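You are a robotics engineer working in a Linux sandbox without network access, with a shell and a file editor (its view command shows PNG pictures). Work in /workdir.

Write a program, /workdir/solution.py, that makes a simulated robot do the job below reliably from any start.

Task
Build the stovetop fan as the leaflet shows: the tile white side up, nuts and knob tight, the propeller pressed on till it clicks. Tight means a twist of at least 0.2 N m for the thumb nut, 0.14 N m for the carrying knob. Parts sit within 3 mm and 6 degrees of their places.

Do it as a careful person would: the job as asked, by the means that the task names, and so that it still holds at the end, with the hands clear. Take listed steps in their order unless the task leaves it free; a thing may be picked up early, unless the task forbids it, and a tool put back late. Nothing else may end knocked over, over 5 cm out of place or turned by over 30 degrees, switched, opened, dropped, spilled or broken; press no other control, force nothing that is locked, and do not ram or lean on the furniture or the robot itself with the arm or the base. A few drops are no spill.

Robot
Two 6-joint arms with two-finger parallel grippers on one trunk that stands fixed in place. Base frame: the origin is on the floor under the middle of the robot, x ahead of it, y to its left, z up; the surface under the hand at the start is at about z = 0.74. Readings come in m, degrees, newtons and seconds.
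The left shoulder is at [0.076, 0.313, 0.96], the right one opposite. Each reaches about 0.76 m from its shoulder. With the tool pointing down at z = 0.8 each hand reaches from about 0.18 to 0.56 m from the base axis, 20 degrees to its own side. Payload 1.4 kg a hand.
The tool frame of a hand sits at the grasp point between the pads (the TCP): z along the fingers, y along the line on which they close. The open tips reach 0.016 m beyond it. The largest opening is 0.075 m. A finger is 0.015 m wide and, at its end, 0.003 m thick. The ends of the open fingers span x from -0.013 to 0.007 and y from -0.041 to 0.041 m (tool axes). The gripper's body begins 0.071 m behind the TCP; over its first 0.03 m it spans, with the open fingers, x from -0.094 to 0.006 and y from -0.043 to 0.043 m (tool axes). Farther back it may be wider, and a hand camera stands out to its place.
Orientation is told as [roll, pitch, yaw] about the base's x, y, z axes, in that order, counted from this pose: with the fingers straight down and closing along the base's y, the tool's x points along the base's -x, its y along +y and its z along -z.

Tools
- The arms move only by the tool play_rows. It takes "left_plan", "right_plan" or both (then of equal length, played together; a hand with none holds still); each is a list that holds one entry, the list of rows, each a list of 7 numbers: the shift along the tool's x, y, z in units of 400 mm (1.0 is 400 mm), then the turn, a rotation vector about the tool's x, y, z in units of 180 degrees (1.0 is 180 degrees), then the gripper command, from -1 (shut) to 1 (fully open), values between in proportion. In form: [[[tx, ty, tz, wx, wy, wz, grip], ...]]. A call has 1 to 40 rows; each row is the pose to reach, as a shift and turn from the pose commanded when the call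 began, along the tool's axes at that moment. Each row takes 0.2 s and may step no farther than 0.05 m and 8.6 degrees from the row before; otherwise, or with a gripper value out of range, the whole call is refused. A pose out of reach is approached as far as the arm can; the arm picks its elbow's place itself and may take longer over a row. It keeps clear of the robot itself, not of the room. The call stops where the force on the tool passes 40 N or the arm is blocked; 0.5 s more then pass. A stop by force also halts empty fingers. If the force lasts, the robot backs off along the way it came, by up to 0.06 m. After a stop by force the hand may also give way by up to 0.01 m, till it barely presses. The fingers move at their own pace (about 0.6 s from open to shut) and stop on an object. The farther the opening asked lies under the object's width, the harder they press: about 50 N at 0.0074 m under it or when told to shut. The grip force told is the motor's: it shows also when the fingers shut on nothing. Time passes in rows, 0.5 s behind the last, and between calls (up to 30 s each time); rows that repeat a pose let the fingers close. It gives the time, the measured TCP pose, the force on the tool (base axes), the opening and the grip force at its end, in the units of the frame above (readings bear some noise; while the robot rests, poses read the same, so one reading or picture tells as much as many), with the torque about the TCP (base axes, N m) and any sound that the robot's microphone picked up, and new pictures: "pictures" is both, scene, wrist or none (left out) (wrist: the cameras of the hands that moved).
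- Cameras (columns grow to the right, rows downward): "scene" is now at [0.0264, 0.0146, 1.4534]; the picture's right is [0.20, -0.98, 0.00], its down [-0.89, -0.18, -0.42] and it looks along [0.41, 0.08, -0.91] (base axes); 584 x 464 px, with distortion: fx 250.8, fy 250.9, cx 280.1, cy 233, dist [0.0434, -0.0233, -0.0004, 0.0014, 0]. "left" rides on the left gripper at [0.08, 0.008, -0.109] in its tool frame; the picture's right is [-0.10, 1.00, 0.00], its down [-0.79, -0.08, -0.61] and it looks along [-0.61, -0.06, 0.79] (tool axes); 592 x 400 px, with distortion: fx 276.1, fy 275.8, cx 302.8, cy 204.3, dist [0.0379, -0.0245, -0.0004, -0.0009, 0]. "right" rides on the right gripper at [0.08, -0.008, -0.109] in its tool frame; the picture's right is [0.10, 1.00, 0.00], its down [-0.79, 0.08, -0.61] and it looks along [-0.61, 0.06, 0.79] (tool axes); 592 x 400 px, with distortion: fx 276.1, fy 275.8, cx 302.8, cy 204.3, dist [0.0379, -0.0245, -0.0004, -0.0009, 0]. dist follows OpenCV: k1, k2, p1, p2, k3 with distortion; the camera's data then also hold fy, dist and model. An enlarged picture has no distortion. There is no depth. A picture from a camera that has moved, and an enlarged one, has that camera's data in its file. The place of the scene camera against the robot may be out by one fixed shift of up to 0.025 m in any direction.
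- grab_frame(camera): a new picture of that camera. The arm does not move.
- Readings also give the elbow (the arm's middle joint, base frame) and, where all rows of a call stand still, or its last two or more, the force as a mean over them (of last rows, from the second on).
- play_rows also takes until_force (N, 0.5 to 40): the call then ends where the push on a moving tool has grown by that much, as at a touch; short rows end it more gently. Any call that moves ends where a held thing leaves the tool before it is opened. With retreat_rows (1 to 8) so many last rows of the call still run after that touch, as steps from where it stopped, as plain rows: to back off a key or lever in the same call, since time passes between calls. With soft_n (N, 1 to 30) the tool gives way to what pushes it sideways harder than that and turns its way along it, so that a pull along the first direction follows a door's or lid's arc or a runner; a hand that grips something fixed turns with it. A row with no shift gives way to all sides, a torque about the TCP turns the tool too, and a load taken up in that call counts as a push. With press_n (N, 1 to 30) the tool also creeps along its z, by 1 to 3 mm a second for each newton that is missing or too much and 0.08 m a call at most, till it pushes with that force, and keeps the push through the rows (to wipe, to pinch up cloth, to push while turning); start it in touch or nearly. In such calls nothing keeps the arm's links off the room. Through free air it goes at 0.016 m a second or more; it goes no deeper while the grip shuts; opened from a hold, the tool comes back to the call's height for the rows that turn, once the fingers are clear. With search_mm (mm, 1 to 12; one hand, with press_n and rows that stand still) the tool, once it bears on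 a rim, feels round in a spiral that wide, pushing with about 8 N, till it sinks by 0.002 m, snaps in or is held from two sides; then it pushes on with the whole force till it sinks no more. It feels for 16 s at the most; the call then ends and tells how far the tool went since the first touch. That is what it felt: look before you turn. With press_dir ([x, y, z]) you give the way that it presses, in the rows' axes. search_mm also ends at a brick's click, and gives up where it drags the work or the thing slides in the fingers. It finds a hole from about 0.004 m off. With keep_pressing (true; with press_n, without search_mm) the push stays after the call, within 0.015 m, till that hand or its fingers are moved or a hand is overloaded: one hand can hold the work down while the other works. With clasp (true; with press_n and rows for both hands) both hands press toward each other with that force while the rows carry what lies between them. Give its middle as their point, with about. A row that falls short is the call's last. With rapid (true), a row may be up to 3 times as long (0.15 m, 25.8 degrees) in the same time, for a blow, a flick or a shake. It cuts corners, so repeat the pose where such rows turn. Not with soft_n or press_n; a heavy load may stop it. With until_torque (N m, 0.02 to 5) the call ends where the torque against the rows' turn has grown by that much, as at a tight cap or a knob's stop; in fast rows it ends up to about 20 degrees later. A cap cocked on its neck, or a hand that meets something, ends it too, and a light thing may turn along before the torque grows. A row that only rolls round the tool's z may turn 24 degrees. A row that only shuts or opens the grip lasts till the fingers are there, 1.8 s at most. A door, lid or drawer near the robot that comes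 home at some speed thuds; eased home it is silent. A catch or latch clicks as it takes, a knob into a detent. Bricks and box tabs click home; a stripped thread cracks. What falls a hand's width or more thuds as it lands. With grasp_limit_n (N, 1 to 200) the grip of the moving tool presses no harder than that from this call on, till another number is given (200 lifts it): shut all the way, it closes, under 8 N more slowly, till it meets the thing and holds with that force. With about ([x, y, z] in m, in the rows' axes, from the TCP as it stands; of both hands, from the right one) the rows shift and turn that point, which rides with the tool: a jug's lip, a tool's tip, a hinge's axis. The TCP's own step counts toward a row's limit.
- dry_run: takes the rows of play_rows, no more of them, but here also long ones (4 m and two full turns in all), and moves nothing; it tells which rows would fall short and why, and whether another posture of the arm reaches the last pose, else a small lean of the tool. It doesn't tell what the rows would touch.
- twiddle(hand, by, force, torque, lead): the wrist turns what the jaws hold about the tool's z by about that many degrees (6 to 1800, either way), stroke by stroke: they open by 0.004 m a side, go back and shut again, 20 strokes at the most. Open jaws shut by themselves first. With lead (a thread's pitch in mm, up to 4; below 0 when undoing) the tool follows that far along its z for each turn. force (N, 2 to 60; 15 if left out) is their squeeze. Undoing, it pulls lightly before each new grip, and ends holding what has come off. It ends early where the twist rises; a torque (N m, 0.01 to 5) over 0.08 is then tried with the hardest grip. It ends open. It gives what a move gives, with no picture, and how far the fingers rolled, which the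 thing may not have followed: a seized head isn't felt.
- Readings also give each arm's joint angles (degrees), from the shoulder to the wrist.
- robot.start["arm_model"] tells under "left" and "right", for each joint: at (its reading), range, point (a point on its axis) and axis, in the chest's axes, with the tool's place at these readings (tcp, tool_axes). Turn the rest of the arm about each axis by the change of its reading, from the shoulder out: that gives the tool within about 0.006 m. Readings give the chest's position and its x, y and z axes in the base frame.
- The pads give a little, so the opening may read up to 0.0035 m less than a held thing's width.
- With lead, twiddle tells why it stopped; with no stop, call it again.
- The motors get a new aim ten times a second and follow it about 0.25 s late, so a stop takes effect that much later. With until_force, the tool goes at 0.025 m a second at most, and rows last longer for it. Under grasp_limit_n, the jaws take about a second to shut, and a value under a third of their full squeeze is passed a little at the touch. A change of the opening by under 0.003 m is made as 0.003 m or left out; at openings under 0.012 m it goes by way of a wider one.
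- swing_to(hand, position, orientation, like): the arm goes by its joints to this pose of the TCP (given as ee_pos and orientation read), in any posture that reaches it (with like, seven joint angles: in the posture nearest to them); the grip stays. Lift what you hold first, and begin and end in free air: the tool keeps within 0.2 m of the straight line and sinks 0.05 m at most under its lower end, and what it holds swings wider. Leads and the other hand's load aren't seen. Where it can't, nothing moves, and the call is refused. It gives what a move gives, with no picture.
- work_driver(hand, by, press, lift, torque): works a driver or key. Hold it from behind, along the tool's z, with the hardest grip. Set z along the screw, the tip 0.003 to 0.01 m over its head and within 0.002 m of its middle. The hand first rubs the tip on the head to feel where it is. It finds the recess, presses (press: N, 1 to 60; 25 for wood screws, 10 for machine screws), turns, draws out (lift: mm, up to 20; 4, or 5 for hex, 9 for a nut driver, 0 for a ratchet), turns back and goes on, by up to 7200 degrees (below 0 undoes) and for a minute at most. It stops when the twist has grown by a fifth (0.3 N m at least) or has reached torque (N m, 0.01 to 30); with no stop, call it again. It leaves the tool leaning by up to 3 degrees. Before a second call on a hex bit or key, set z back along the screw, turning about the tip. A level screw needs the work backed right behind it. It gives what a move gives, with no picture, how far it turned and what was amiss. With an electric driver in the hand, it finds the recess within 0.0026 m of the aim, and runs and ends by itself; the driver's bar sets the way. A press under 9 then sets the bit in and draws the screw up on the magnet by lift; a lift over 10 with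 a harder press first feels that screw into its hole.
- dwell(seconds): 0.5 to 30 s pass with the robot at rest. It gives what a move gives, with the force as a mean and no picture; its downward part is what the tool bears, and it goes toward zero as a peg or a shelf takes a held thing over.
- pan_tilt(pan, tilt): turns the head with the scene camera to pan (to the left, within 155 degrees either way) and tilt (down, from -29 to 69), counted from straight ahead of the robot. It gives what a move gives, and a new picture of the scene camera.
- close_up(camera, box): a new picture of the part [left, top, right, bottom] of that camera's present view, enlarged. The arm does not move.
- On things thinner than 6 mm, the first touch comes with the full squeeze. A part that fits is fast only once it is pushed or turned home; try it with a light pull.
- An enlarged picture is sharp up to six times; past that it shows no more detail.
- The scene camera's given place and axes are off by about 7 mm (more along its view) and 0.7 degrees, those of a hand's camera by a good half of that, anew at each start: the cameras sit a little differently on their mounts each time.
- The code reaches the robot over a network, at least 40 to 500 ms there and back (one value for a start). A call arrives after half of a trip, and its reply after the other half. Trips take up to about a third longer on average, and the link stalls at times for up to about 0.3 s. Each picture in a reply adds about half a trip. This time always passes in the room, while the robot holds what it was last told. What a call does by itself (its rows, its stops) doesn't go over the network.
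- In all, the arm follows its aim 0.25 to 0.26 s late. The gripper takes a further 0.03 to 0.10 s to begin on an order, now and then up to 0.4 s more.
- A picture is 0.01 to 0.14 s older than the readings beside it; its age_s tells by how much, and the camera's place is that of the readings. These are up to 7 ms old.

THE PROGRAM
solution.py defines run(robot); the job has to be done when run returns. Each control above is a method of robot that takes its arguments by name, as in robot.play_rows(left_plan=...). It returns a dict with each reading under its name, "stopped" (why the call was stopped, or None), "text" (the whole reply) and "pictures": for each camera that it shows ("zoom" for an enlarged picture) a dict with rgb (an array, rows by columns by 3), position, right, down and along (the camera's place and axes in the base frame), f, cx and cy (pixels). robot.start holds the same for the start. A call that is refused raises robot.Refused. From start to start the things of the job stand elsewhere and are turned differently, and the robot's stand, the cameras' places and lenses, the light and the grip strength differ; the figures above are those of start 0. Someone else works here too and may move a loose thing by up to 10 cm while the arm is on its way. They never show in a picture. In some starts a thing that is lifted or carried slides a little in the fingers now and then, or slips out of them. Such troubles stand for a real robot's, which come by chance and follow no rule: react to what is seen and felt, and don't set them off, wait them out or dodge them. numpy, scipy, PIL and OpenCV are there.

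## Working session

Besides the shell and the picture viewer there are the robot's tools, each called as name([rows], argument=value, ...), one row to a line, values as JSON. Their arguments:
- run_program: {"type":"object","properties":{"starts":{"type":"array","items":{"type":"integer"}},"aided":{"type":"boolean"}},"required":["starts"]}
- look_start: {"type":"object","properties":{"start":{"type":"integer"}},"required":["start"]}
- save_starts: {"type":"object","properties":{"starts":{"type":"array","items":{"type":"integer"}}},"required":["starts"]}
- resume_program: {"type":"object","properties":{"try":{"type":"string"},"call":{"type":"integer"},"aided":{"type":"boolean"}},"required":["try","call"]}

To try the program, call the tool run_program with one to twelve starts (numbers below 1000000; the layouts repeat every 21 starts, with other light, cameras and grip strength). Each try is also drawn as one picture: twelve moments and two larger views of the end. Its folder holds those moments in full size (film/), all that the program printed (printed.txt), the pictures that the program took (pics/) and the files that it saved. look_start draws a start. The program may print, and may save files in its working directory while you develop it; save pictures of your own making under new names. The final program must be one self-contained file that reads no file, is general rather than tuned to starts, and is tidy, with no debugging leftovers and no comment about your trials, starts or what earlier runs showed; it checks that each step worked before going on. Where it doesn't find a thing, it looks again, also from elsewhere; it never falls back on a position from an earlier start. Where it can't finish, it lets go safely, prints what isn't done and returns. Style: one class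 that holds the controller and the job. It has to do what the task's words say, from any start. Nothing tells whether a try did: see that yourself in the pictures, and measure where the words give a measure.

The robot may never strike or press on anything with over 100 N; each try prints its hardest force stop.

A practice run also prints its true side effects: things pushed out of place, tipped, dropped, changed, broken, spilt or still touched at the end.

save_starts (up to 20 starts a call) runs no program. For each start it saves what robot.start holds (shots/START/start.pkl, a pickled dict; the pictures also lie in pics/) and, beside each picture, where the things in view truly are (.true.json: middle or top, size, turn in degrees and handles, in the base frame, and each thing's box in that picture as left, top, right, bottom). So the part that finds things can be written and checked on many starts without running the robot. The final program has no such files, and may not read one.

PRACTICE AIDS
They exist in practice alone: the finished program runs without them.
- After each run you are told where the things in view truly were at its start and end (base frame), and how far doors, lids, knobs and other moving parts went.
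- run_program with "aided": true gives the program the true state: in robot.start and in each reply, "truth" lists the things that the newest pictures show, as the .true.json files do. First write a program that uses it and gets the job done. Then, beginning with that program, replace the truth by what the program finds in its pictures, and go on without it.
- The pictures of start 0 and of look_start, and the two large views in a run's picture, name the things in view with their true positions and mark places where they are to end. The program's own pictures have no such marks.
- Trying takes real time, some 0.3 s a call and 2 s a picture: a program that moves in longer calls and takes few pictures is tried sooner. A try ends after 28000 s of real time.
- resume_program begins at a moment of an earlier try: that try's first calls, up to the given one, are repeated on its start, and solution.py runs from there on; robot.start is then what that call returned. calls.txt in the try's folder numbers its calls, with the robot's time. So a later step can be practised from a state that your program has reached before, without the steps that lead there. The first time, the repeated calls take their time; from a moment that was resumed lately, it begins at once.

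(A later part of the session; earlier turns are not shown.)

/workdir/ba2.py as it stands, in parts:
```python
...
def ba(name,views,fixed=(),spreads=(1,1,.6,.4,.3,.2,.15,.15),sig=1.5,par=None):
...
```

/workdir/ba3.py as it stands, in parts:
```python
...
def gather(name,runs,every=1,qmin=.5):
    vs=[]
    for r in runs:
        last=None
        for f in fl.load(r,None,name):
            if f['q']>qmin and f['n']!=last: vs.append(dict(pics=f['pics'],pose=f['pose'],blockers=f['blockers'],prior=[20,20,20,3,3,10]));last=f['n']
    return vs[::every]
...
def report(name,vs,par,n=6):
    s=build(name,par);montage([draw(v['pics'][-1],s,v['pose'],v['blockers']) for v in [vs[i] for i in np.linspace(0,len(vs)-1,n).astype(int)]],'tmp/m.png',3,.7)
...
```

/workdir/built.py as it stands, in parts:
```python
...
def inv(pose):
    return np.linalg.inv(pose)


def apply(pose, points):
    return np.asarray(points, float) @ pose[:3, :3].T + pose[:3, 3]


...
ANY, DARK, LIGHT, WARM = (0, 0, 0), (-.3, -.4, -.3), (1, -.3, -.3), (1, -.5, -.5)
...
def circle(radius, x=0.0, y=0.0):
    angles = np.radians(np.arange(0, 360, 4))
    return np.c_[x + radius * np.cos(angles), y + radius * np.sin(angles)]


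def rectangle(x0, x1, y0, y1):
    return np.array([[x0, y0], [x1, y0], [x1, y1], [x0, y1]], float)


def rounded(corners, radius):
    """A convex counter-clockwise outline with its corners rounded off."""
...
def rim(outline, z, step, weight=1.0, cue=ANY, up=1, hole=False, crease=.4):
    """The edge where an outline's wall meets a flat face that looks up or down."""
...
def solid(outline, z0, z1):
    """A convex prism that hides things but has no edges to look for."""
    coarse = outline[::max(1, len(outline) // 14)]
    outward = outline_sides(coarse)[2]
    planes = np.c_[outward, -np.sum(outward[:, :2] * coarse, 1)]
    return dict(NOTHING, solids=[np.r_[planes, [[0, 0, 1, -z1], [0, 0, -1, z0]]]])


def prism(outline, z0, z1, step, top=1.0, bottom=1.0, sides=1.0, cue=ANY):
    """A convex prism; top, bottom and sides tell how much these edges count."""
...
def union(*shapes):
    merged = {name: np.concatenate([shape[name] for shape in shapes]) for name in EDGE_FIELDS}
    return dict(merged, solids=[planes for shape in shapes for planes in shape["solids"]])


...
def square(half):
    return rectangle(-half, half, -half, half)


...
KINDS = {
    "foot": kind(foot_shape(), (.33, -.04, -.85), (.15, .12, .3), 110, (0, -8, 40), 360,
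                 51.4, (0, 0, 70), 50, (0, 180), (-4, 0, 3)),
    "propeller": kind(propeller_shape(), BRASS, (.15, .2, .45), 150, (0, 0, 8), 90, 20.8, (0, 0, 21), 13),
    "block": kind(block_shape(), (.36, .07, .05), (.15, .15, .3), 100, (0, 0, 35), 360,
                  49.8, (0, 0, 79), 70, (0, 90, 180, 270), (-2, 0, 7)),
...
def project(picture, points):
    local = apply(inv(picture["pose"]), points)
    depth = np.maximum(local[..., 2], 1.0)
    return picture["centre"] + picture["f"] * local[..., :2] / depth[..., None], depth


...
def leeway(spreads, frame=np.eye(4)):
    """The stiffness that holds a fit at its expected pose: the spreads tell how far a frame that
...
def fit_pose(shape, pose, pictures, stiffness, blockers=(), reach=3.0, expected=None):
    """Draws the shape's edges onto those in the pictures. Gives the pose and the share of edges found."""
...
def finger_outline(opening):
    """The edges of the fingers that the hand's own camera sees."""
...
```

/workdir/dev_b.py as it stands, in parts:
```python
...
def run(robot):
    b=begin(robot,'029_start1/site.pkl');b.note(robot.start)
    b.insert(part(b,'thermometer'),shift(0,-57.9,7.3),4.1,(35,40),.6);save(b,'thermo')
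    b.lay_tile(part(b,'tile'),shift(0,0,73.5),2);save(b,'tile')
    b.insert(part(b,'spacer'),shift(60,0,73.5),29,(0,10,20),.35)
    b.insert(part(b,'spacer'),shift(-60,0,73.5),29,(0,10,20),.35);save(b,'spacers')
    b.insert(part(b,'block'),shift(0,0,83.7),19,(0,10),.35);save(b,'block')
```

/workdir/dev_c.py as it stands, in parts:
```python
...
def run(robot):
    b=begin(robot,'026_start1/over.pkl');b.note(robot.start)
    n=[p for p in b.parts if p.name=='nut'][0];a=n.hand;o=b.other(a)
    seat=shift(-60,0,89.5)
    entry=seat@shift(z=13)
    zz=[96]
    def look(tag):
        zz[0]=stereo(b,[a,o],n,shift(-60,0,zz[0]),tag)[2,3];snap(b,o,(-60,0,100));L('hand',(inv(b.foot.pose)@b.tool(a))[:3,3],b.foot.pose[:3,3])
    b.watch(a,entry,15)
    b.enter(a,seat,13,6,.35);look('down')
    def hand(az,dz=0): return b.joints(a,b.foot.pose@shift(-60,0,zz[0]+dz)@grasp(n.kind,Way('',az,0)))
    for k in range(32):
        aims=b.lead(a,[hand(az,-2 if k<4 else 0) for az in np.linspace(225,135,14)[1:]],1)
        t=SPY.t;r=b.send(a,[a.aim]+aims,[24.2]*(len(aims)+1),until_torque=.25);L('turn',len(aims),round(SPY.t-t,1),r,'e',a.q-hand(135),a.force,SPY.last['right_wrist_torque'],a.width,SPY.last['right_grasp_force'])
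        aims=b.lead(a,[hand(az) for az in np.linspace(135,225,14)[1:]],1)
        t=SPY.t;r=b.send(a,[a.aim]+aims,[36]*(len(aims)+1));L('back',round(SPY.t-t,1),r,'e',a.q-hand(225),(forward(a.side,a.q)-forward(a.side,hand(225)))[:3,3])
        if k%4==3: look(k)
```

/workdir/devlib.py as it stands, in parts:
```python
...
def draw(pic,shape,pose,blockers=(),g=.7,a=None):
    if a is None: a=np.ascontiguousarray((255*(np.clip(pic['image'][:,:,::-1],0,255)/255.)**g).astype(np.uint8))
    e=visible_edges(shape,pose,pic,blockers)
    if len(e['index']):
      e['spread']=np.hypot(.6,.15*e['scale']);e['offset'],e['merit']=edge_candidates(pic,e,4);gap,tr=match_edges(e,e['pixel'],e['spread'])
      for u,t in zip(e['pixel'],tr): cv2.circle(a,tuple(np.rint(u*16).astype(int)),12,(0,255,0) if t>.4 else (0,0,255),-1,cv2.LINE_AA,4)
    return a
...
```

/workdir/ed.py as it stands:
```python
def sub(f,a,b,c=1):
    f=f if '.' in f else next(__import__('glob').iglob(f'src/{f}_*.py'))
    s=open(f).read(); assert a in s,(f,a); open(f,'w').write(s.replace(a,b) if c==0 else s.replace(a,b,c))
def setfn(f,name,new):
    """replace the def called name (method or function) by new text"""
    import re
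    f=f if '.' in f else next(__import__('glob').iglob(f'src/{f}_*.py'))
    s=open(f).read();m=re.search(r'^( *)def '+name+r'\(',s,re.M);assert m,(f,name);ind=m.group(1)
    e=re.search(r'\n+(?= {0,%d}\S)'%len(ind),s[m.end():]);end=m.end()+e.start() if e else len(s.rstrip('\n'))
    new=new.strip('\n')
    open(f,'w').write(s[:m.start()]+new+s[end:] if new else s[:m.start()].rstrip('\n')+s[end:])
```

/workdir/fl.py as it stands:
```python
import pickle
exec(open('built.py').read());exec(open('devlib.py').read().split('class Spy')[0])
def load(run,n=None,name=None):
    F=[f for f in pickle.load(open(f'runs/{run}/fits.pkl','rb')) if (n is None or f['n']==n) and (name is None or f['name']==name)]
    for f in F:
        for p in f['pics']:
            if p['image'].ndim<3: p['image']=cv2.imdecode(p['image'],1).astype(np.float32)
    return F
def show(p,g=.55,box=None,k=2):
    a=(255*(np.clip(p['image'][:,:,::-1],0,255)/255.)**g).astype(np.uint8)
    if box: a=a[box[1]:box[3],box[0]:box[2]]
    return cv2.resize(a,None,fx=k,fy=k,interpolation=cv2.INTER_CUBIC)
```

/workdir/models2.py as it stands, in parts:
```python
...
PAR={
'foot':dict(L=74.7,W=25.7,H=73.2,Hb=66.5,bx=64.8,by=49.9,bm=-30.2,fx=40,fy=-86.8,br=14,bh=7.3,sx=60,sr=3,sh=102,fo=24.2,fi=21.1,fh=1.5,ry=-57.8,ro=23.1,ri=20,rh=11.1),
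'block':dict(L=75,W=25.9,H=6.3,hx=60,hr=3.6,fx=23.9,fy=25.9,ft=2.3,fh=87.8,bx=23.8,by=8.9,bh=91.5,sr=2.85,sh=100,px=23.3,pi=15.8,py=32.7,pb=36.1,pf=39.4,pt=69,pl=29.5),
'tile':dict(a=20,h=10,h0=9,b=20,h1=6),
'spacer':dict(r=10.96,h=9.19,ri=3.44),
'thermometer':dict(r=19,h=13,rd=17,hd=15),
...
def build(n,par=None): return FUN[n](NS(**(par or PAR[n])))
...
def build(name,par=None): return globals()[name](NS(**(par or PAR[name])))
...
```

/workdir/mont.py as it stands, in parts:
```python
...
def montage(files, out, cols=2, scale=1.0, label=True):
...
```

View /workdir/tmp/m.png

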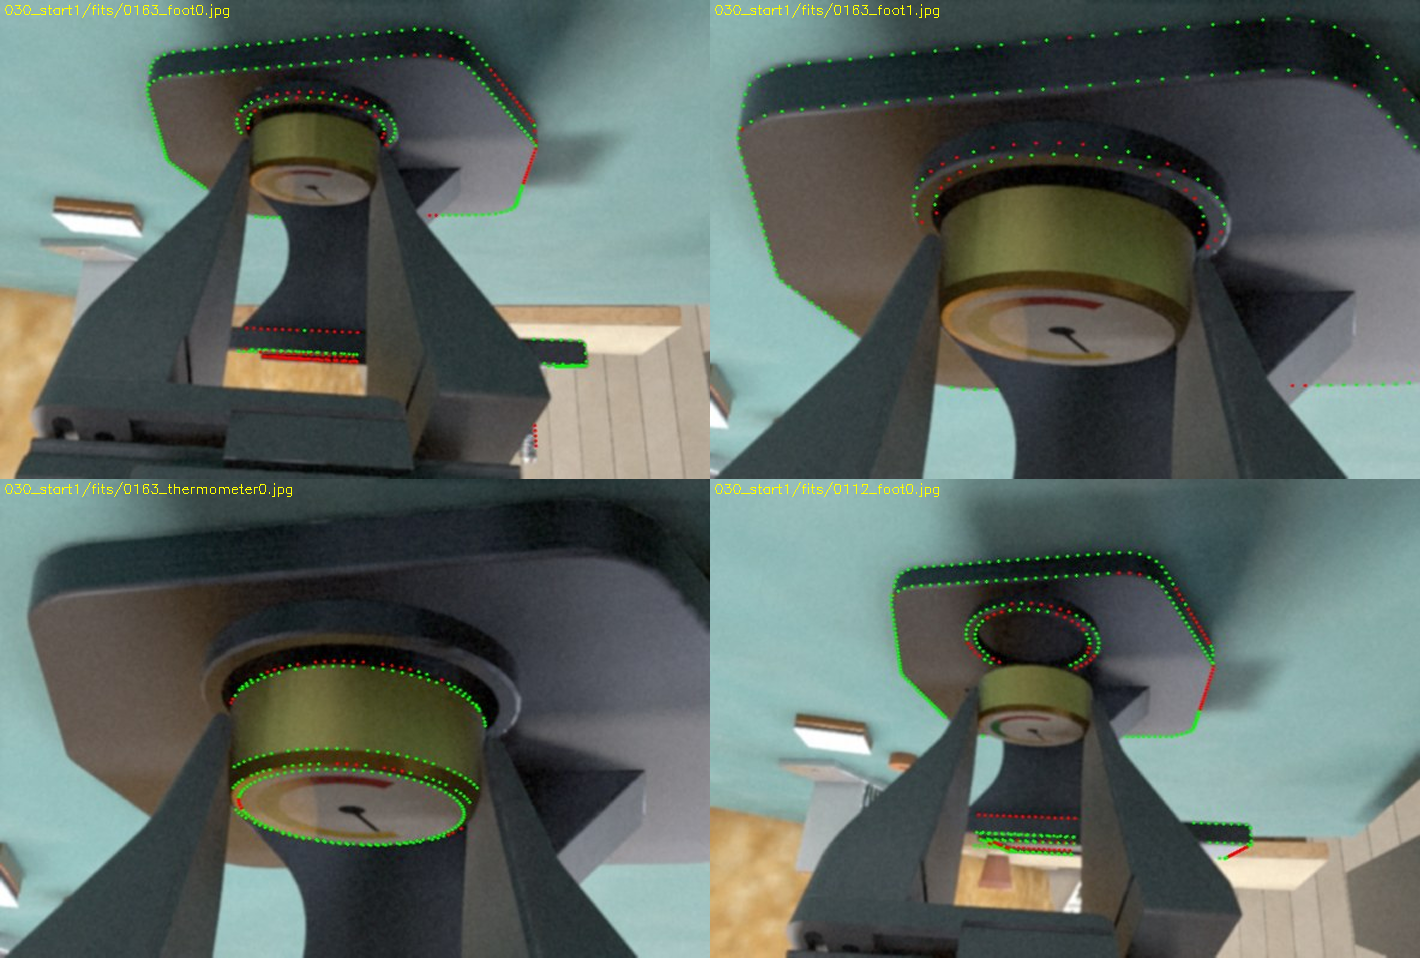

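```bash
cd /workdir && cat models2.py ba2.py ba3.py; grep -A12 "PICK th" runs/030_start1/log.txt | grep mv | cut -c1-190
```

```text
from built import *
from types import SimpleNamespace as NS
exec('def draw'+open('/workdir/models_cal.py').read().split('def draw')[1].split('def truth_pose')[0])
PAR={
'foot':dict(L=74.7,W=25.7,H=73.2,Hb=66.5,bx=64.8,by=49.9,bm=-30.2,fx=40,fy=-86.8,br=14,bh=7.3,sx=60,sr=3,sh=102,fo=24.2,fi=21.1,fh=1.5,ry=-57.8,ro=23.1,ri=20,rh=11.1),
'block':dict(L=75,W=25.9,H=6.3,hx=60,hr=3.6,fx=23.9,fy=25.9,ft=2.3,fh=87.8,bx=23.8,by=8.9,bh=91.5,sr=2.85,sh=100,px=23.3,pi=15.8,py=32.7,pb=36.1,pf=39.4,pt=69,pl=29.5),
'tile':dict(a=20,h=10,h0=9,b=20,h1=6),
'spacer':dict(r=10.96,h=9.19,ri=3.44),
'thermometer':dict(r=19,h=13,rd=17,hd=15),
'nut':dict(r=13.2,h=14,ri=3.1,h0=4,h1=13.2),
'knob':dict(r=15,h0=13,h1=26,rn=9),
'motor':dict(fx=19,ft=2,fh=15,bx=15,by=12,bz=15,bc=14,br=2.5,sr=2,sl=43,cr=5,cl=28),
'propeller':dict(r=10.5,h=25.3,rt=5,ht=30.5,z=8,pitch=18,c0=5.6,c1=11,c2=16.7,c3=19.4,c4=18.1,c5=15.5,c6=11.5,c7=6,R=80,th=1),
}
def foot(p):
    base=rounded([(p.bx,p.by),(-p.bx,p.by),(-p.bx,p.bm),(-p.fx,p.fy),(p.fx,p.fy),(p.bx,p.bm)],p.br)
    return union(prism(base,0,p.bh,3,cue=DARK),solid(rectangle(-24,24,-15,15),8,66),solid(rectangle(-38,38,-15,15),8,16),solid(rectangle(-36,36,-15,15),56,66),
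        prism(rectangle(-p.L,p.L,-p.W,p.W),p.Hb,p.H,2.5,cue=DARK),
        *[prism(circle(p.sr,x),p.H,p.sh,1.5,top=0,bottom=0,cue=LIGHT) for x in(-p.sx,p.sx)],
        rim(square(p.fo),p.H+p.fh,3,.3),rim(square(p.fi),p.H+p.fh,3,.3,hole=True),
        rim(circle(p.ro,0,p.ry),p.rh,3,.3),rim(circle(p.ri,0,p.ry),p.rh,3,.3,hole=True))
def block(p):
    xs=np.linspace(-p.fx+p.ft/2,p.fx-p.ft/2,7)
    return union(prism(rectangle(-p.L,p.L,-p.W,p.W),0,p.H,2.5,bottom=.3,sides=.3),*[rim(circle(p.hr,x),p.H,1.2,hole=True) for x in(-p.hx,p.hx)],
      prism(rectangle(-p.fx,p.fx,-p.fy,p.fy),p.H,p.fh-.3,3,top=0,bottom=0,sides=.4),
      *[rim(rectangle(x-p.ft/2,x+p.ft/2,-p.fy,p.fy),p.fh,3,.5) for x in xs],
      prism(rectangle(-p.bx,p.bx,-p.by,p.by),p.fh,p.bh,2,bottom=0,sides=0),
      prism(circle(p.sr),p.bh,p.sh,1.5,top=0,bottom=0),
      *[prism(rectangle(a,b,-p.py,-p.pl),p.pf,p.pt,2,bottom=0,cue=DARK) for a,b in((-p.px,-p.pi),(p.pi,p.px))],
      prism(rectangle(-p.px,p.px,-p.py,-p.fy),p.pb,p.pf,2,cue=DARK))
def tile(p):
    return union(prism(square(p.a),p.h0,p.h,1.5,bottom=0,sides=0,cue=LIGHT),prism(square(p.b),0,p.h1,1.5,top=0,cue=WARM))
def spacer(p):
    return union(prism(circle(p.r),0,p.h,.9,cue=WARM),rim(circle(p.ri),p.h,.9,hole=True))
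def thermometer(p):
    return union(prism(circle(p.r),0,p.h,1.5,top=0,cue=WARM),rim(circle(p.rd),p.hd,1.2,2.5,cue=LIGHT))
def nut(p):
    return union(prism(circle(p.r),p.h0,p.h1,1,cue=WARM),rim(circle(p.ri),p.h,.7,hole=True))
def knob(p):
    return union(prism(circle(p.rn),0,p.h0,1,top=0,cue=WARM),prism(circle(p.r),p.h0,p.h1,1,cue=WARM))
def motor(p):
    F=shift(0,0,15)@turn(X,90)
    return union(prism(rectangle(-p.fx,p.fx,-p.ft,0),15-p.fh,15+p.fh,1.2,top=.6,bottom=0,sides=.15),moved(rounded_box([p.bx,p.by,p.bz],p.br,1.2,WARM),shift(0,-p.bc,15)),
      moved(union(prism(circle(p.sr),p.cl,p.sl,1,bottom=0,sides=.5,top=.3),rim(circle(p.cr),p.cl,1,.5)),F))
def propeller(p):
    side=np.c_[[10,25,40,52,64,74,78,p.R],[p.c0,p.c1,p.c2,p.c3,p.c4,p.c5,p.c6,p.c7]]
    blade=moved(prism(np.r_[side*[1,-1],side[::-1]],-p.th/2,p.th/2,3,sides=0,cue=WARM),shift(z=p.z)@turn(X,p.pitch))
    blade['crease']=blade['crease']*0
    return union(*[moved(blade,turn(Z,a)) for a in (0,90,180,270)],prism(circle(p.r),0,p.h,1,top=0,bottom=.3,cue=DARK),rim(circle(p.r),p.h,1,cue=DARK,crease=0),rim(circle(p.rt),p.ht,1,.5,cue=DARK,crease=0))
FUN=dict(foot=foot,block=block,tile=tile,spacer=spacer,thermometer=thermometer,nut=nut,knob=knob,motor=motor,propeller=propeller)
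def build(n,par=None): return FUN[n](NS(**(par or PAR[n])))
PAR['thermometer']=dict(r=19,h0=1,h=12.3,rt=17.8,ht=13.9,rd=16.5,hd=14,rb=17)
def thermometer(p):
    return union(prism(circle(p.r),p.h0,p.h,1.5,top=0,cue=WARM),dict(rim(circle(p.r),p.h,1.5,1,WARM,crease=.6)),rim(circle(p.rt),p.ht,1.5,1,WARM,crease=.6),rim(circle(p.rd),p.hd,1.2,1.5,cue=LIGHT,crease=1))

def build(name,par=None): return globals()[name](NS(**(par or PAR[name])))
def thermometer(p):
    return union(prism(circle(p.r),p.h0,p.h,1.5,top=0,bottom=.5,cue=WARM),rim(circle(p.r),p.h,1.5,1,WARM,crease=.7),rim(circle(p.rd),p.hd,1.2,1.5,cue=LIGHT,crease=1))
PAR['thermometer']=dict(r=19,h0=.6,h=12.3,rd=16.5,hd=14.3)
def thermometer(p):
    return union(prism(circle(p.r),p.h0,p.h,1.5,top=0,bottom=.5,cue=WARM),rim(circle(p.r),p.h,1.5,1,WARM,crease=.7),rim(circle(p.rt),p.ht,1.5,1,WARM,crease=.7),rim(circle(p.rd),p.hd,1.2,1.5,cue=LIGHT,crease=.7),solid(circle(16),12,14))
PAR['thermometer']=dict(r=19,h0=.4,h=12.1,rd=16.5,hd=14.3,rt=17.6,ht=13.9)
def thermometer(p):
    return lathe([(p.rb,0,1,0),(p.r,p.h0,1,.3),(p.r,p.h,1,.7),(p.rt,p.ht,1,.7),(p.rd,p.ht,.7,1),(p.rd-.02,p.hd,1,.3)],1.5,WARM)
PAR['thermometer']=dict(rb=18,r=19,h0=1,h=12.1,rd=16.5,hd=14.4,rt=17.6,ht=13.9)
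def thermometer(p):
    return lathe([(p.rb,0,.5,0),(p.r,p.h0,1,0),(p.r,p.h,1,.7),(p.rt,p.ht,1,.7),(p.rd,p.ht,.7,1),(p.rd-.02,p.hd,1,0)],1.5,WARM)
PAR['thermometer']=dict(rb=18.2,r=19,h0=.8,h=12.4,rd=16.5,hd=14.6,rt=17.6,ht=14.2)
from models2 import *; import pickle,time,sys; from mont import montage
np.set_printoptions(precision=2,suppress=True,linewidth=200)
def ba(name,views,fixed=(),spreads=(1,1,.6,.4,.3,.2,.15,.15),sig=1.5,par=None):
    par=dict(par or PAR[name]);keys=[k for k in par if k not in fixed];K=len(keys);p0=np.array([par[k] for k in keys],float)
    for sp in spreads:
      for rep in range(2):
        s=build(name,par);dP=[]
        for k in keys:
            s2=build(name,{**par,k:par[k]+1e-5}); dP.append((s2['point']-s['point'])/1e-5 if len(s2['point'])==len(s['point']) else 0*s['point'])
        dP=np.clip(np.array(dP),-3,3);N=K+6*len(views);A=np.zeros((N,N));b=np.zeros(N)
        sg=np.array([5 if k=='pitch' else sig for k in keys]);A[:K,:K]=np.diag(1/sg**2);b[:K]=(p0-[par[k] for k in keys])/sg**2
        for i,v in enumerate(views):
            ix=np.r_[np.arange(K),K+6*i+np.arange(6)];v['q']=[]
            pr=1/np.array(v.get('prior',[20,20,1.5,.5,.5,10]))**2;P=v['pose'];E=standing(P[0,3],P[1,3],heading(P[:3,0]))
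            A[ix[K:],ix[K:]]+=pr;b[ix[K:]]+=pr*to_twist(inv(P)@E)*('prior' not in v)
            for pic in v['pics']:
                e=visible_edges(s,v['pose'],pic,v.get('blockers',()))
                if len(e['index'])<6: v['q'].append(0);continue
                e['spread']=np.hypot(.6,sp*e['scale']);e['offset'],e['merit']=edge_candidates(pic,e,2+2.2*e['spread'].max())
                gap,tr=match_edges(e,e['pixel'],e['spread']);J=edge_jacobian(pic,v['pose'],e)
                J=np.c_[np.einsum('knc,nc->nk',dP[:,e['index']],J[:,:3]),J];w=tr*e['weight']/e['spread']**2*.3
                A[np.ix_(ix,ix)]+=J.T@(J*w[:,None]);b[ix]+=J.T@(gap*w);v['q'].append(tr@e['weight']/e['weight'].sum())
        x=np.linalg.solve(A,b)
        for k,d in zip(keys,x): par[k]+=d
        for i,v in enumerate(views): v['pose']=v['pose']@from_twist(x[K+6*i:K+6*i+6])
    sd=np.sqrt(np.diag(np.linalg.inv(A)))[:K]
    print(f"'{name}':dict("+','.join(f'{k}={par[k]:.2f}' for k in par)+'),'); print('   sd>0.1:',[k for k,d in zip(keys,sd) if d>.1],'q',np.percentile([v['q'][0] for v in views],[0,10,50,100]),'z',np.mean([v['pose'][2,3] for v in views]).round(2),np.std([v['pose'][2,3] for v in views]).round(2))
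    return par
if __name__=='__main__':
    V=pickle.load(open('tmp/V2.pkl','rb'));ims=[]
    for name in sys.argv[1:]:
        vs=[v for v in V if v['name']==name];s=build(name)
        for v in vs:
            v['pics']=[dict(p,image=p['image'].astype(np.float32)) for p in v['pics']]
            G=[v['truth']@turn(Z,g) for g in ((-3,0,3) if name in('foot','block','motor','tile') else (0,) if name!='propeller' else range(0,90,6))]
            v['pose'],v['q0']=search_pose(s,G,v['pics'],[20,20,2,.7,.7,5],v['blockers'],reach=22,tries=6)
            v['pics']=[{k:a for k,a in p.items() if isinstance(k,str)} for p in v['pics']]
        if 0: print([(v['run'][14:16],*(v['pose']-v['truth'])[:3,3].round(0).astype(int).tolist(),round(float(v['q0']),2)) for v in vs[::2]])
        vs=[v for v in vs if v['q0']>(.4 if name!='propeller' else .25)];par=ba(name,vs,dict(foot=['L'],block=['L'],motor=['ft'],propeller=['th'],nut=['h']).get(name,[]));s=build(name,par)
        if name=='spacer': print([(v['run'][14:16],*(v['pose']-v['truth'])[:3,3].round(0).astype(int).tolist()) for v in vs[::2]])
        for v in vs[1::len(vs)//3][:3]: ims.append(draw(v['pics'][0],s,v['pose'],v['blockers']))
    montage(ims[::3]+ims[1::3],'tmp/m.png',len(ims)//3,.85 if len(ims)<10 else .64)
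from ba2 import *
import fl,glob
def gather(name,runs,every=1,qmin=.5):
    vs=[]
    for r in runs:
        last=None
        for f in fl.load(r,None,name):
            if f['q']>qmin and f['n']!=last: vs.append(dict(pics=f['pics'],pose=f['pose'],blockers=f['blockers'],prior=[20,20,20,3,3,10]));last=f['n']
    return vs[::every]
def old(name):
    V=pickle.load(open('tmp/V2.pkl','rb'));vs=[v for v in V if v['name']==name];s=KINDS[name].shape
    for v in vs:
        v['pics']=[dict(p,image=p['image'].astype(np.float32)) for p in v['pics']]
        v['pose'],v['q0']=search_pose(s,[v['truth']],v['pics'],leeway([20,20,2,.7,.7,5]),v['blockers'],reach=22,tries=6)
        v['pics']=[{k:a for k,a in p.items() if isinstance(k,str)} for p in v['pics']]
    return [v for v in vs if v['q0']>.5]
def report(name,vs,par,n=6):
    s=build(name,par);montage([draw(v['pics'][-1],s,v['pose'],v['blockers']) for v in [vs[i] for i in np.linspace(0,len(vs)-1,n).astype(int)]],'tmp/m.png',3,.7)
if __name__=='__main__':
    vs=old('thermometer')+gather('thermometer',['024_start1']);print(len(vs))
    par=ba('thermometer',vs,['r','h0']);report('thermometer',vs[:3]+vs[-7:],par)
[97 178s]     mv l  d [-100.1  -37.4   18.4    9.6    0.5  -25.5] err [-0.33 -0.66  0.4  -0.48  0.82 -0.13] mm [-3.2  2.1  0.7] F [ 0.4 -0.2  0.1] sag [ 0.  -0.   0.1  0.   0.2 -0. ]
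[99 185s]     mv r  d [ 76.1  50.3 -24.3 -51.   -2.3  -3.5] err [ 0.11 -0.17  0.81 -0.21 -0.35  0.08] mm [-4.1  0.8 -2.7] F [-3.  -0.9  0.5] sag [ 0.  -0.1  0.3 -0.1 -0.1  0. ]
[101 187s]     mv r  d [-0.5  2.5  0.  -2.8 -0.  -0.5] err [ 0.02  0.28 -0.35  0.47 -0.06 -0.02] mm [-0.5  0.2 -1.4] F [ 0.  -0.1 -1. ] sag [ 0.   0.   0.3  0.  -0.1  0. ]
[103 190s]     mv r  d [ 0.1  6.6 -2.6 -4.3  0.   0.1] err [ 0.07 -0.26  0.34  0.02 -0.    0.  ] mm [-1.6  0.2  0.4] F [-2.   0.5  0.3] sag [ 0.   0.   0.3  0.  -0.1  0. ]
[107 195s]     mv r thermometer d [-0.1 -7.1  0.   7.1 -0.  -0. ] err [ 0.02  0.8   0.07 -0.33 -0.04 -0.08] mm [-1.2 -0.1 -6.7] F [ 0.1  1.1 -1.5] sag [ 0.   0.3  0.3 -0.1 -0.1  0. ]
[110 212s]     mv r thermometer d [ 36.3 -20.2  36.2 -16.6  -1.9  -2.9] err [ 0.09  0.73 -0.34  0.12  0.15  0.15] mm [-0.3  0.1 -3.4] F [ 0.2 -0.1 -0.5] sag [ 0.1  0.5  0.2 -0.  -0.1  0.1]
```

```bash
cd /workdir && cat >> models2.py <<'E'
PAR['foot']=dict(L=74.7,W=25.7,H=73.2,Hb=66.5,bx=64.9,by=49.9,bm=-30,fx=40,fy=-86.8,br=14,bh=7,sx=60,sr=3,sh=102,fo=23.6,fi=20.6,fh=2,ry=-57.9,ro=23.1,ri=20,rh=12.5)
def foot(p):
    base=rounded([(p.bx,p.by),(-p.bx,p.by),(-p.bx,p.bm),(-p.fx,p.fy),(p.fx,p.fy),(p.bx,p.bm)],p.br)
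    return union(prism(base,0,p.bh,3,cue=DARK),solid(rectangle(-24,24,-15,15),8,66),solid(rectangle(-38,38,-15,15),8,16),solid(rectangle(-36,36,-15,15),56,66),
        prism(rectangle(-p.L,p.L,-p.W,p.W),p.Hb,p.H,2.5,cue=DARK),
        *[prism(circle(p.sr,x),p.H,p.sh,1.5,top=0,bottom=0,cue=LIGHT) for x in(-p.sx,p.sx)],
        rim(square(p.fo),p.H+p.fh,3,.3),rim(square(p.fo),p.H,3,.3,up=-1),rim(square(p.fi),p.H+p.fh,3,.3,hole=True),
        rim(circle(p.ro,0,p.ry),p.rh,1.5,.7,crease=1),rim(circle(p.ro,0,p.ry),p.bh,1.5,.7,up=-1),rim(circle(p.ri,0,p.ry),p.rh,1.5,.7,hole=True,crease=1))
E
cat > t.py <<'E'
from ba3 import *
vs=gather('foot',['030_start1'],8)+gather('foot',['029_start1','012_start1','012_start5'])+gather('foot',['026_start1','023_start1'],5);print(len(vs))
par=ba('foot',vs,['L']);report('foot',vs[:2]+vs[9:15:3]+vs[-9::5],par)
E
python3 t.py
```

```text
54
'foot':dict(L=74.70,W=25.59,H=73.44,Hb=66.27,bx=64.81,by=49.79,bm=-30.23,fx=39.93,fy=-86.74,br=13.68,bh=7.48,sx=60.22,sr=3.07,sh=102.00,fo=23.92,fi=21.10,fh=0.68,ry=-57.90,ro=22.94,ri=20.16,rh=11.57),
   sd>0.1: ['bm', 'br', 'sh'] q [0.57 0.61 0.71 0.83] z 741.35 7.03
```

View /workdir/tmp/m.png

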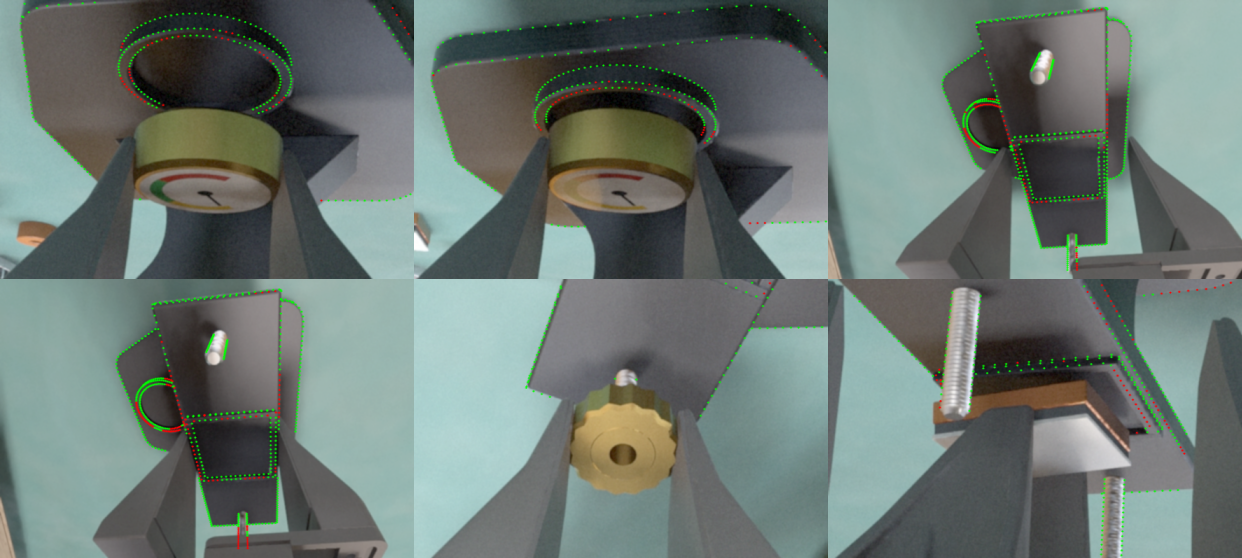

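```bash
cd /workdir && cat > t.py <<'E'
from fl import *
import pickle
d=pickle.load(open('runs/029_start1/site.pkl','rb'));a=d['arms']['right']
ims=[]
for run,ns in (('029_start1',(110,112)),('030_start1',(104,106,108,163))):
  for n in ns:
    f=load(run,n,'thermometer')[0];p=f['pics'][0];tool=p['pose']@inv(a.mount)
    print(run,n,apply(inv(f['pose'])@tool,[[7,18,16],[7,-18,16],[0,0,9]]).round(1).tolist())
    if n in(112,106,163): ims.append(draw(p,finger_outline(35.8),tool,a=draw(p,KINDS['thermometer'].shape,f['pose'],f['blockers'])))
cv2.imwrite('tmp/m.png',np.hstack(ims))
E
python3 t.py
```

```text
029_start1 110 [[-5.0, 17.8, 6.5], [3.6, -17.1, 6.8], [0.6, 0.8, 16.4]]
029_start1 112 [[-6.2, 16.8, 6.5], [3.3, -18.0, 7.0], [-0.1, -0.1, 16.6]]
030_start1 104 [[-9.0, 15.5, 3.3], [0.3, -19.2, 3.1], [-2.7, -1.4, 12.9]]
030_start1 106 [[-8.1, 16.4, 2.9], [1.1, -18.4, 2.7], [-1.9, -0.6, 12.6]]
030_start1 108 [[-8.4, 16.3, 3.0], [0.9, -18.5, 2.8], [-2.2, -0.7, 12.7]]
030_start1 163 [[-8.1, 16.5, 3.0], [1.2, -18.3, 2.7], [-1.8, -0.5, 12.6]]
```

View /workdir/tmp/m.png

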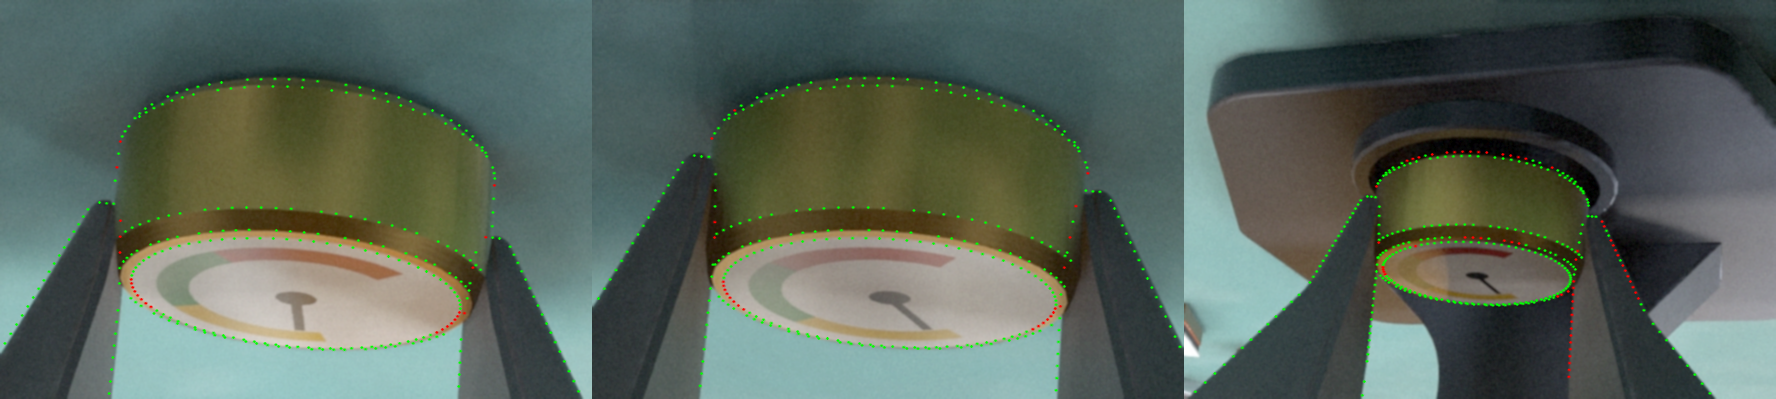

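```bash
cd /workdir && cat > t.py <<'E'
from ba3 import *
new=build('foot',dict(L=74.70,W=25.59,H=73.44,Hb=66.27,bx=64.81,by=49.79,bm=-30.23,fx=39.93,fy=-86.74,br=13.68,bh=7.48,sx=60,sr=3.07,sh=102.00,fo=23.92,fi=21.10,fh=2,ry=-57.90,ro=22.94,ri=20.16,rh=11.57))
F=fl.load('030_start1');ims=[]
for n in (115,127,142,154,163,172,184,196,253):
    f=[x for x in F if x['n']==n and x['name']=='foot'];t=[x for x in F if x['n']==n and x['name']=='thermometer']
    if not f: continue
    f=f[0];t=t[0];P=f['pose']
    for k in range(3): P,q=fit_pose(new,P,f['pics'],leeway([20,20,20,3,3,5]),f['blockers'],3)
    print(n,(inv(f['pose'])@t['pose'])[:3,3]+[0,58,0],'->',(inv(P)@t['pose'])[:3,3]+[0,58,0],round(f['q'],2),round(q,2),np.degrees((inv(P)@t['pose'])[:2,2]))
    if n in(163,253): ims+=[draw(p,new,P,f['blockers']) for p in f['pics']]
montage(ims,'tmp/m.png',2,1.1)
E
python3 t.py
```

```text
115 [-2.08 -2.54 17.26] -> [-1.85 -2.2  17.  ] 0.65 0.66 [-0.18  0.6 ]
127 [ 1.8   3.64 14.34] -> [ 2.1   3.98 14.1 ] 0.6 0.61 [-0.14 -1.02]
142 [ 1.4   3.21 14.4 ] -> [ 1.68  3.53 14.21] 0.6 0.61 [-0.09 -1.11]
154 [ 2.51  5.61 14.44] -> [ 2.78  5.87 14.24] 0.61 0.61 [ 0.05 -0.49]
163 [ 0.18  0.57 14.31] -> [ 0.47  0.81 14.15] 0.62 0.62 [ 0.04 -0.94]
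172 [ 0.6   1.7  14.56] -> [ 0.82  1.92 14.43] 0.62 0.6 [ 0.02 -1.11]
184 [ 0.8   3.32 14.27] -> [ 1.    3.51 14.17] 0.61 0.6 [-0.59 -1.16]
196 [ 0.61  1.38 16.27] -> [ 0.89  1.68 16.05] 0.63 0.65 [-0.84 -1.08]
253 [-0.21 -0.72 12.84] -> [ 0.17 -0.32 12.51] 0.63 0.63 [-0.14 -0.55]
```

View /workdir/tmp/m.png

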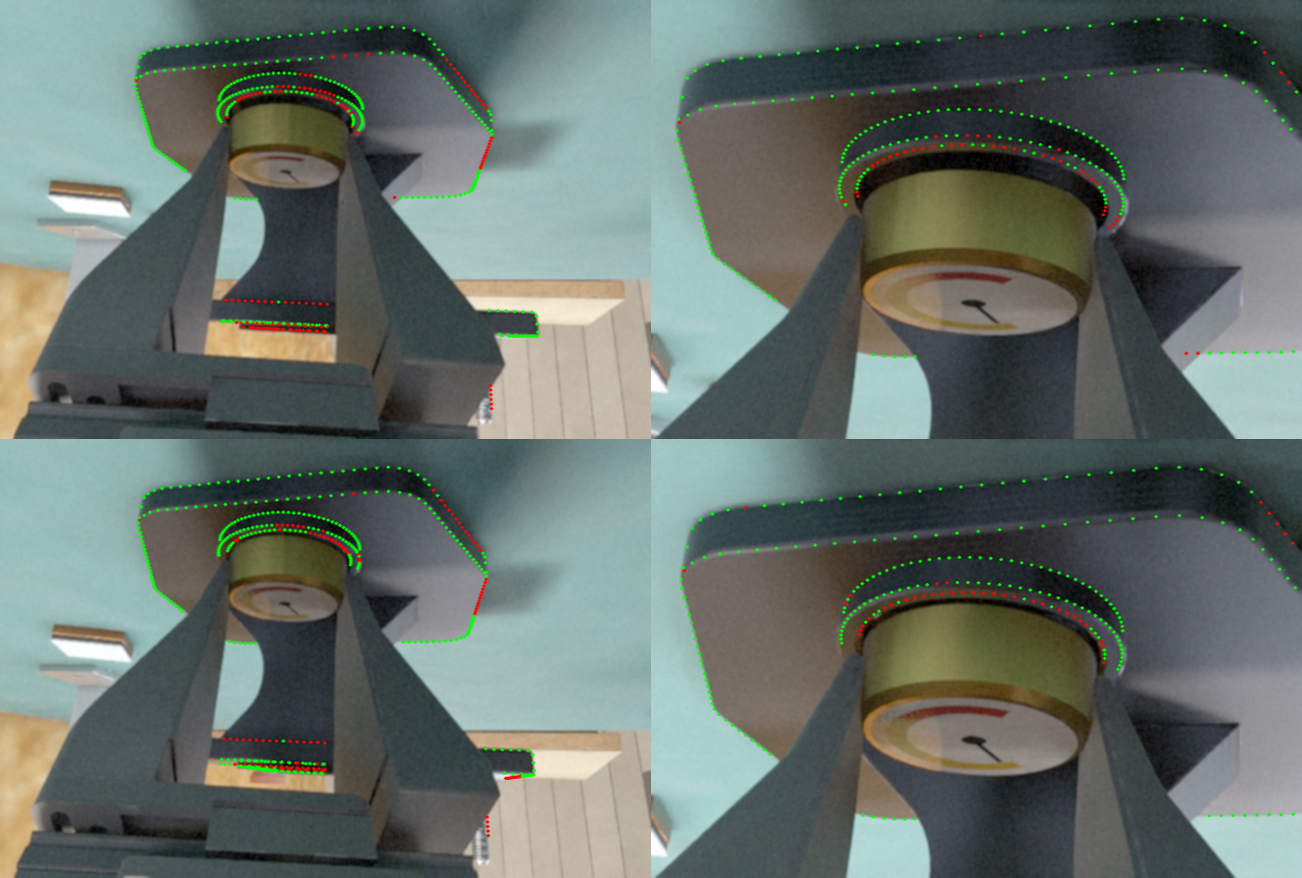

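```bash
cd /workdir && cat > t.py <<'E'
from fl import *
f=load('030_start1',112,'foot')[0];p=f['pics'][1]
a=show(p,.6,(150,0,450,190),4)
for r,z,c in ((23,8,(0,255,0)),(23,12,(0,255,255)),(23,14,(0,0,255)),(20,14,(255,0,255))):
    for u in project(p,apply(f['pose'],np.c_[circle(r,0,-57.9),np.full(90,z)]))[0][::3]: cv2.circle(a,tuple(((u-[150,0]+.5)*4-.5).astype(int)),2,c,-1)
cv2.imwrite('tmp/m.png',a[::-1,::-1])
E
python3 t.py
```

```text
(no output)
```

View /workdir/tmp/m.png

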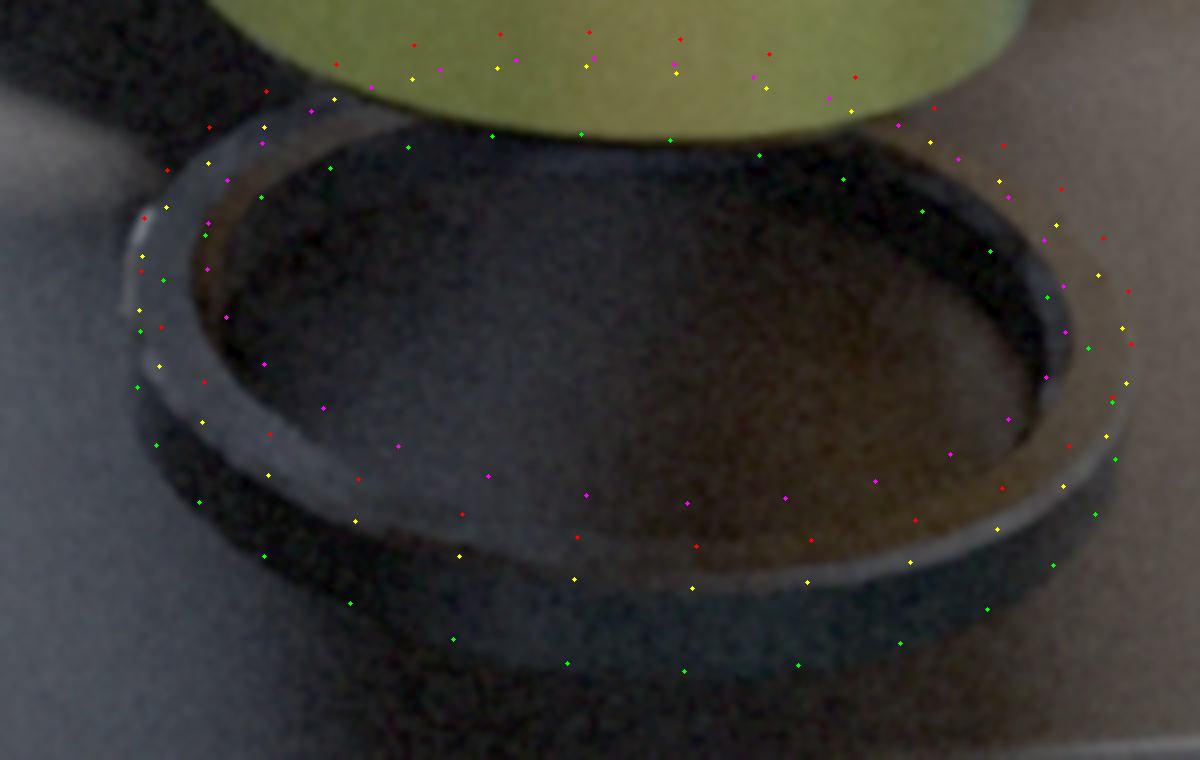

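```bash
cd /workdir && python3 - <<'E'
from ed import *
sub('models2.py',"ri=20,rh=12.5)","ri=20.6,rh=11.8,rt=12.8,rb=7.8)")
sub('models2.py',"rim(circle(p.ro,0,p.ry),p.bh,1.5,.7,up=-1),rim(circle(p.ri,0,p.ry),p.rh,1.5,.7,hole=True,crease=1))","rim(circle(p.ro,0,p.ry),p.rb,1.5,.7,up=-1),rim(circle(p.ri,0,p.ry),p.rt,1.5,.7,hole=True,crease=1))")
sub('models2.py',"L=74.7,W=25.7,H=73.2,Hb=66.5,bx=64.9,by=49.9,bm=-30,fx=40,fy=-86.8,br=14,bh=7,sx=60,sr=3,sh=102,fo=23.6,fi=20.6,fh=2,","L=74.7,W=25.7,H=73.4,Hb=66.3,bx=64.9,by=49.9,bm=-30,fx=40,fy=-86.8,br=14,bh=7.4,sx=60,sr=3,sh=102,fo=23.6,fi=20.6,fh=2.4,")
E
cat > t.py <<'E'
from ba3 import *
vs=gather('foot',['030_start1'],8)+gather('foot',['029_start1','012_start1','012_start5'])+gather('foot',['026_start1','023_start1'],5);print(len(vs))
par=ba('foot',vs,['L'],spreads=(.5,.4,.3,.2,.15,.15))
E
python3 t.py
```

```text
54
'foot':dict(L=74.70,W=25.59,H=73.44,Hb=66.26,bx=64.84,by=49.78,bm=-30.24,fx=39.92,fy=-86.89,br=13.72,bh=7.32,sx=60.20,sr=3.07,sh=102.00,fo=23.74,fi=20.75,fh=2.61,ry=-58.04,ro=23.07,ri=20.50,rh=11.87,rt=12.59,rb=7.65),
   sd>0.1: ['bm', 'br', 'sh'] q [0.55 0.64 0.71 0.86] z 741.29 6.98
```

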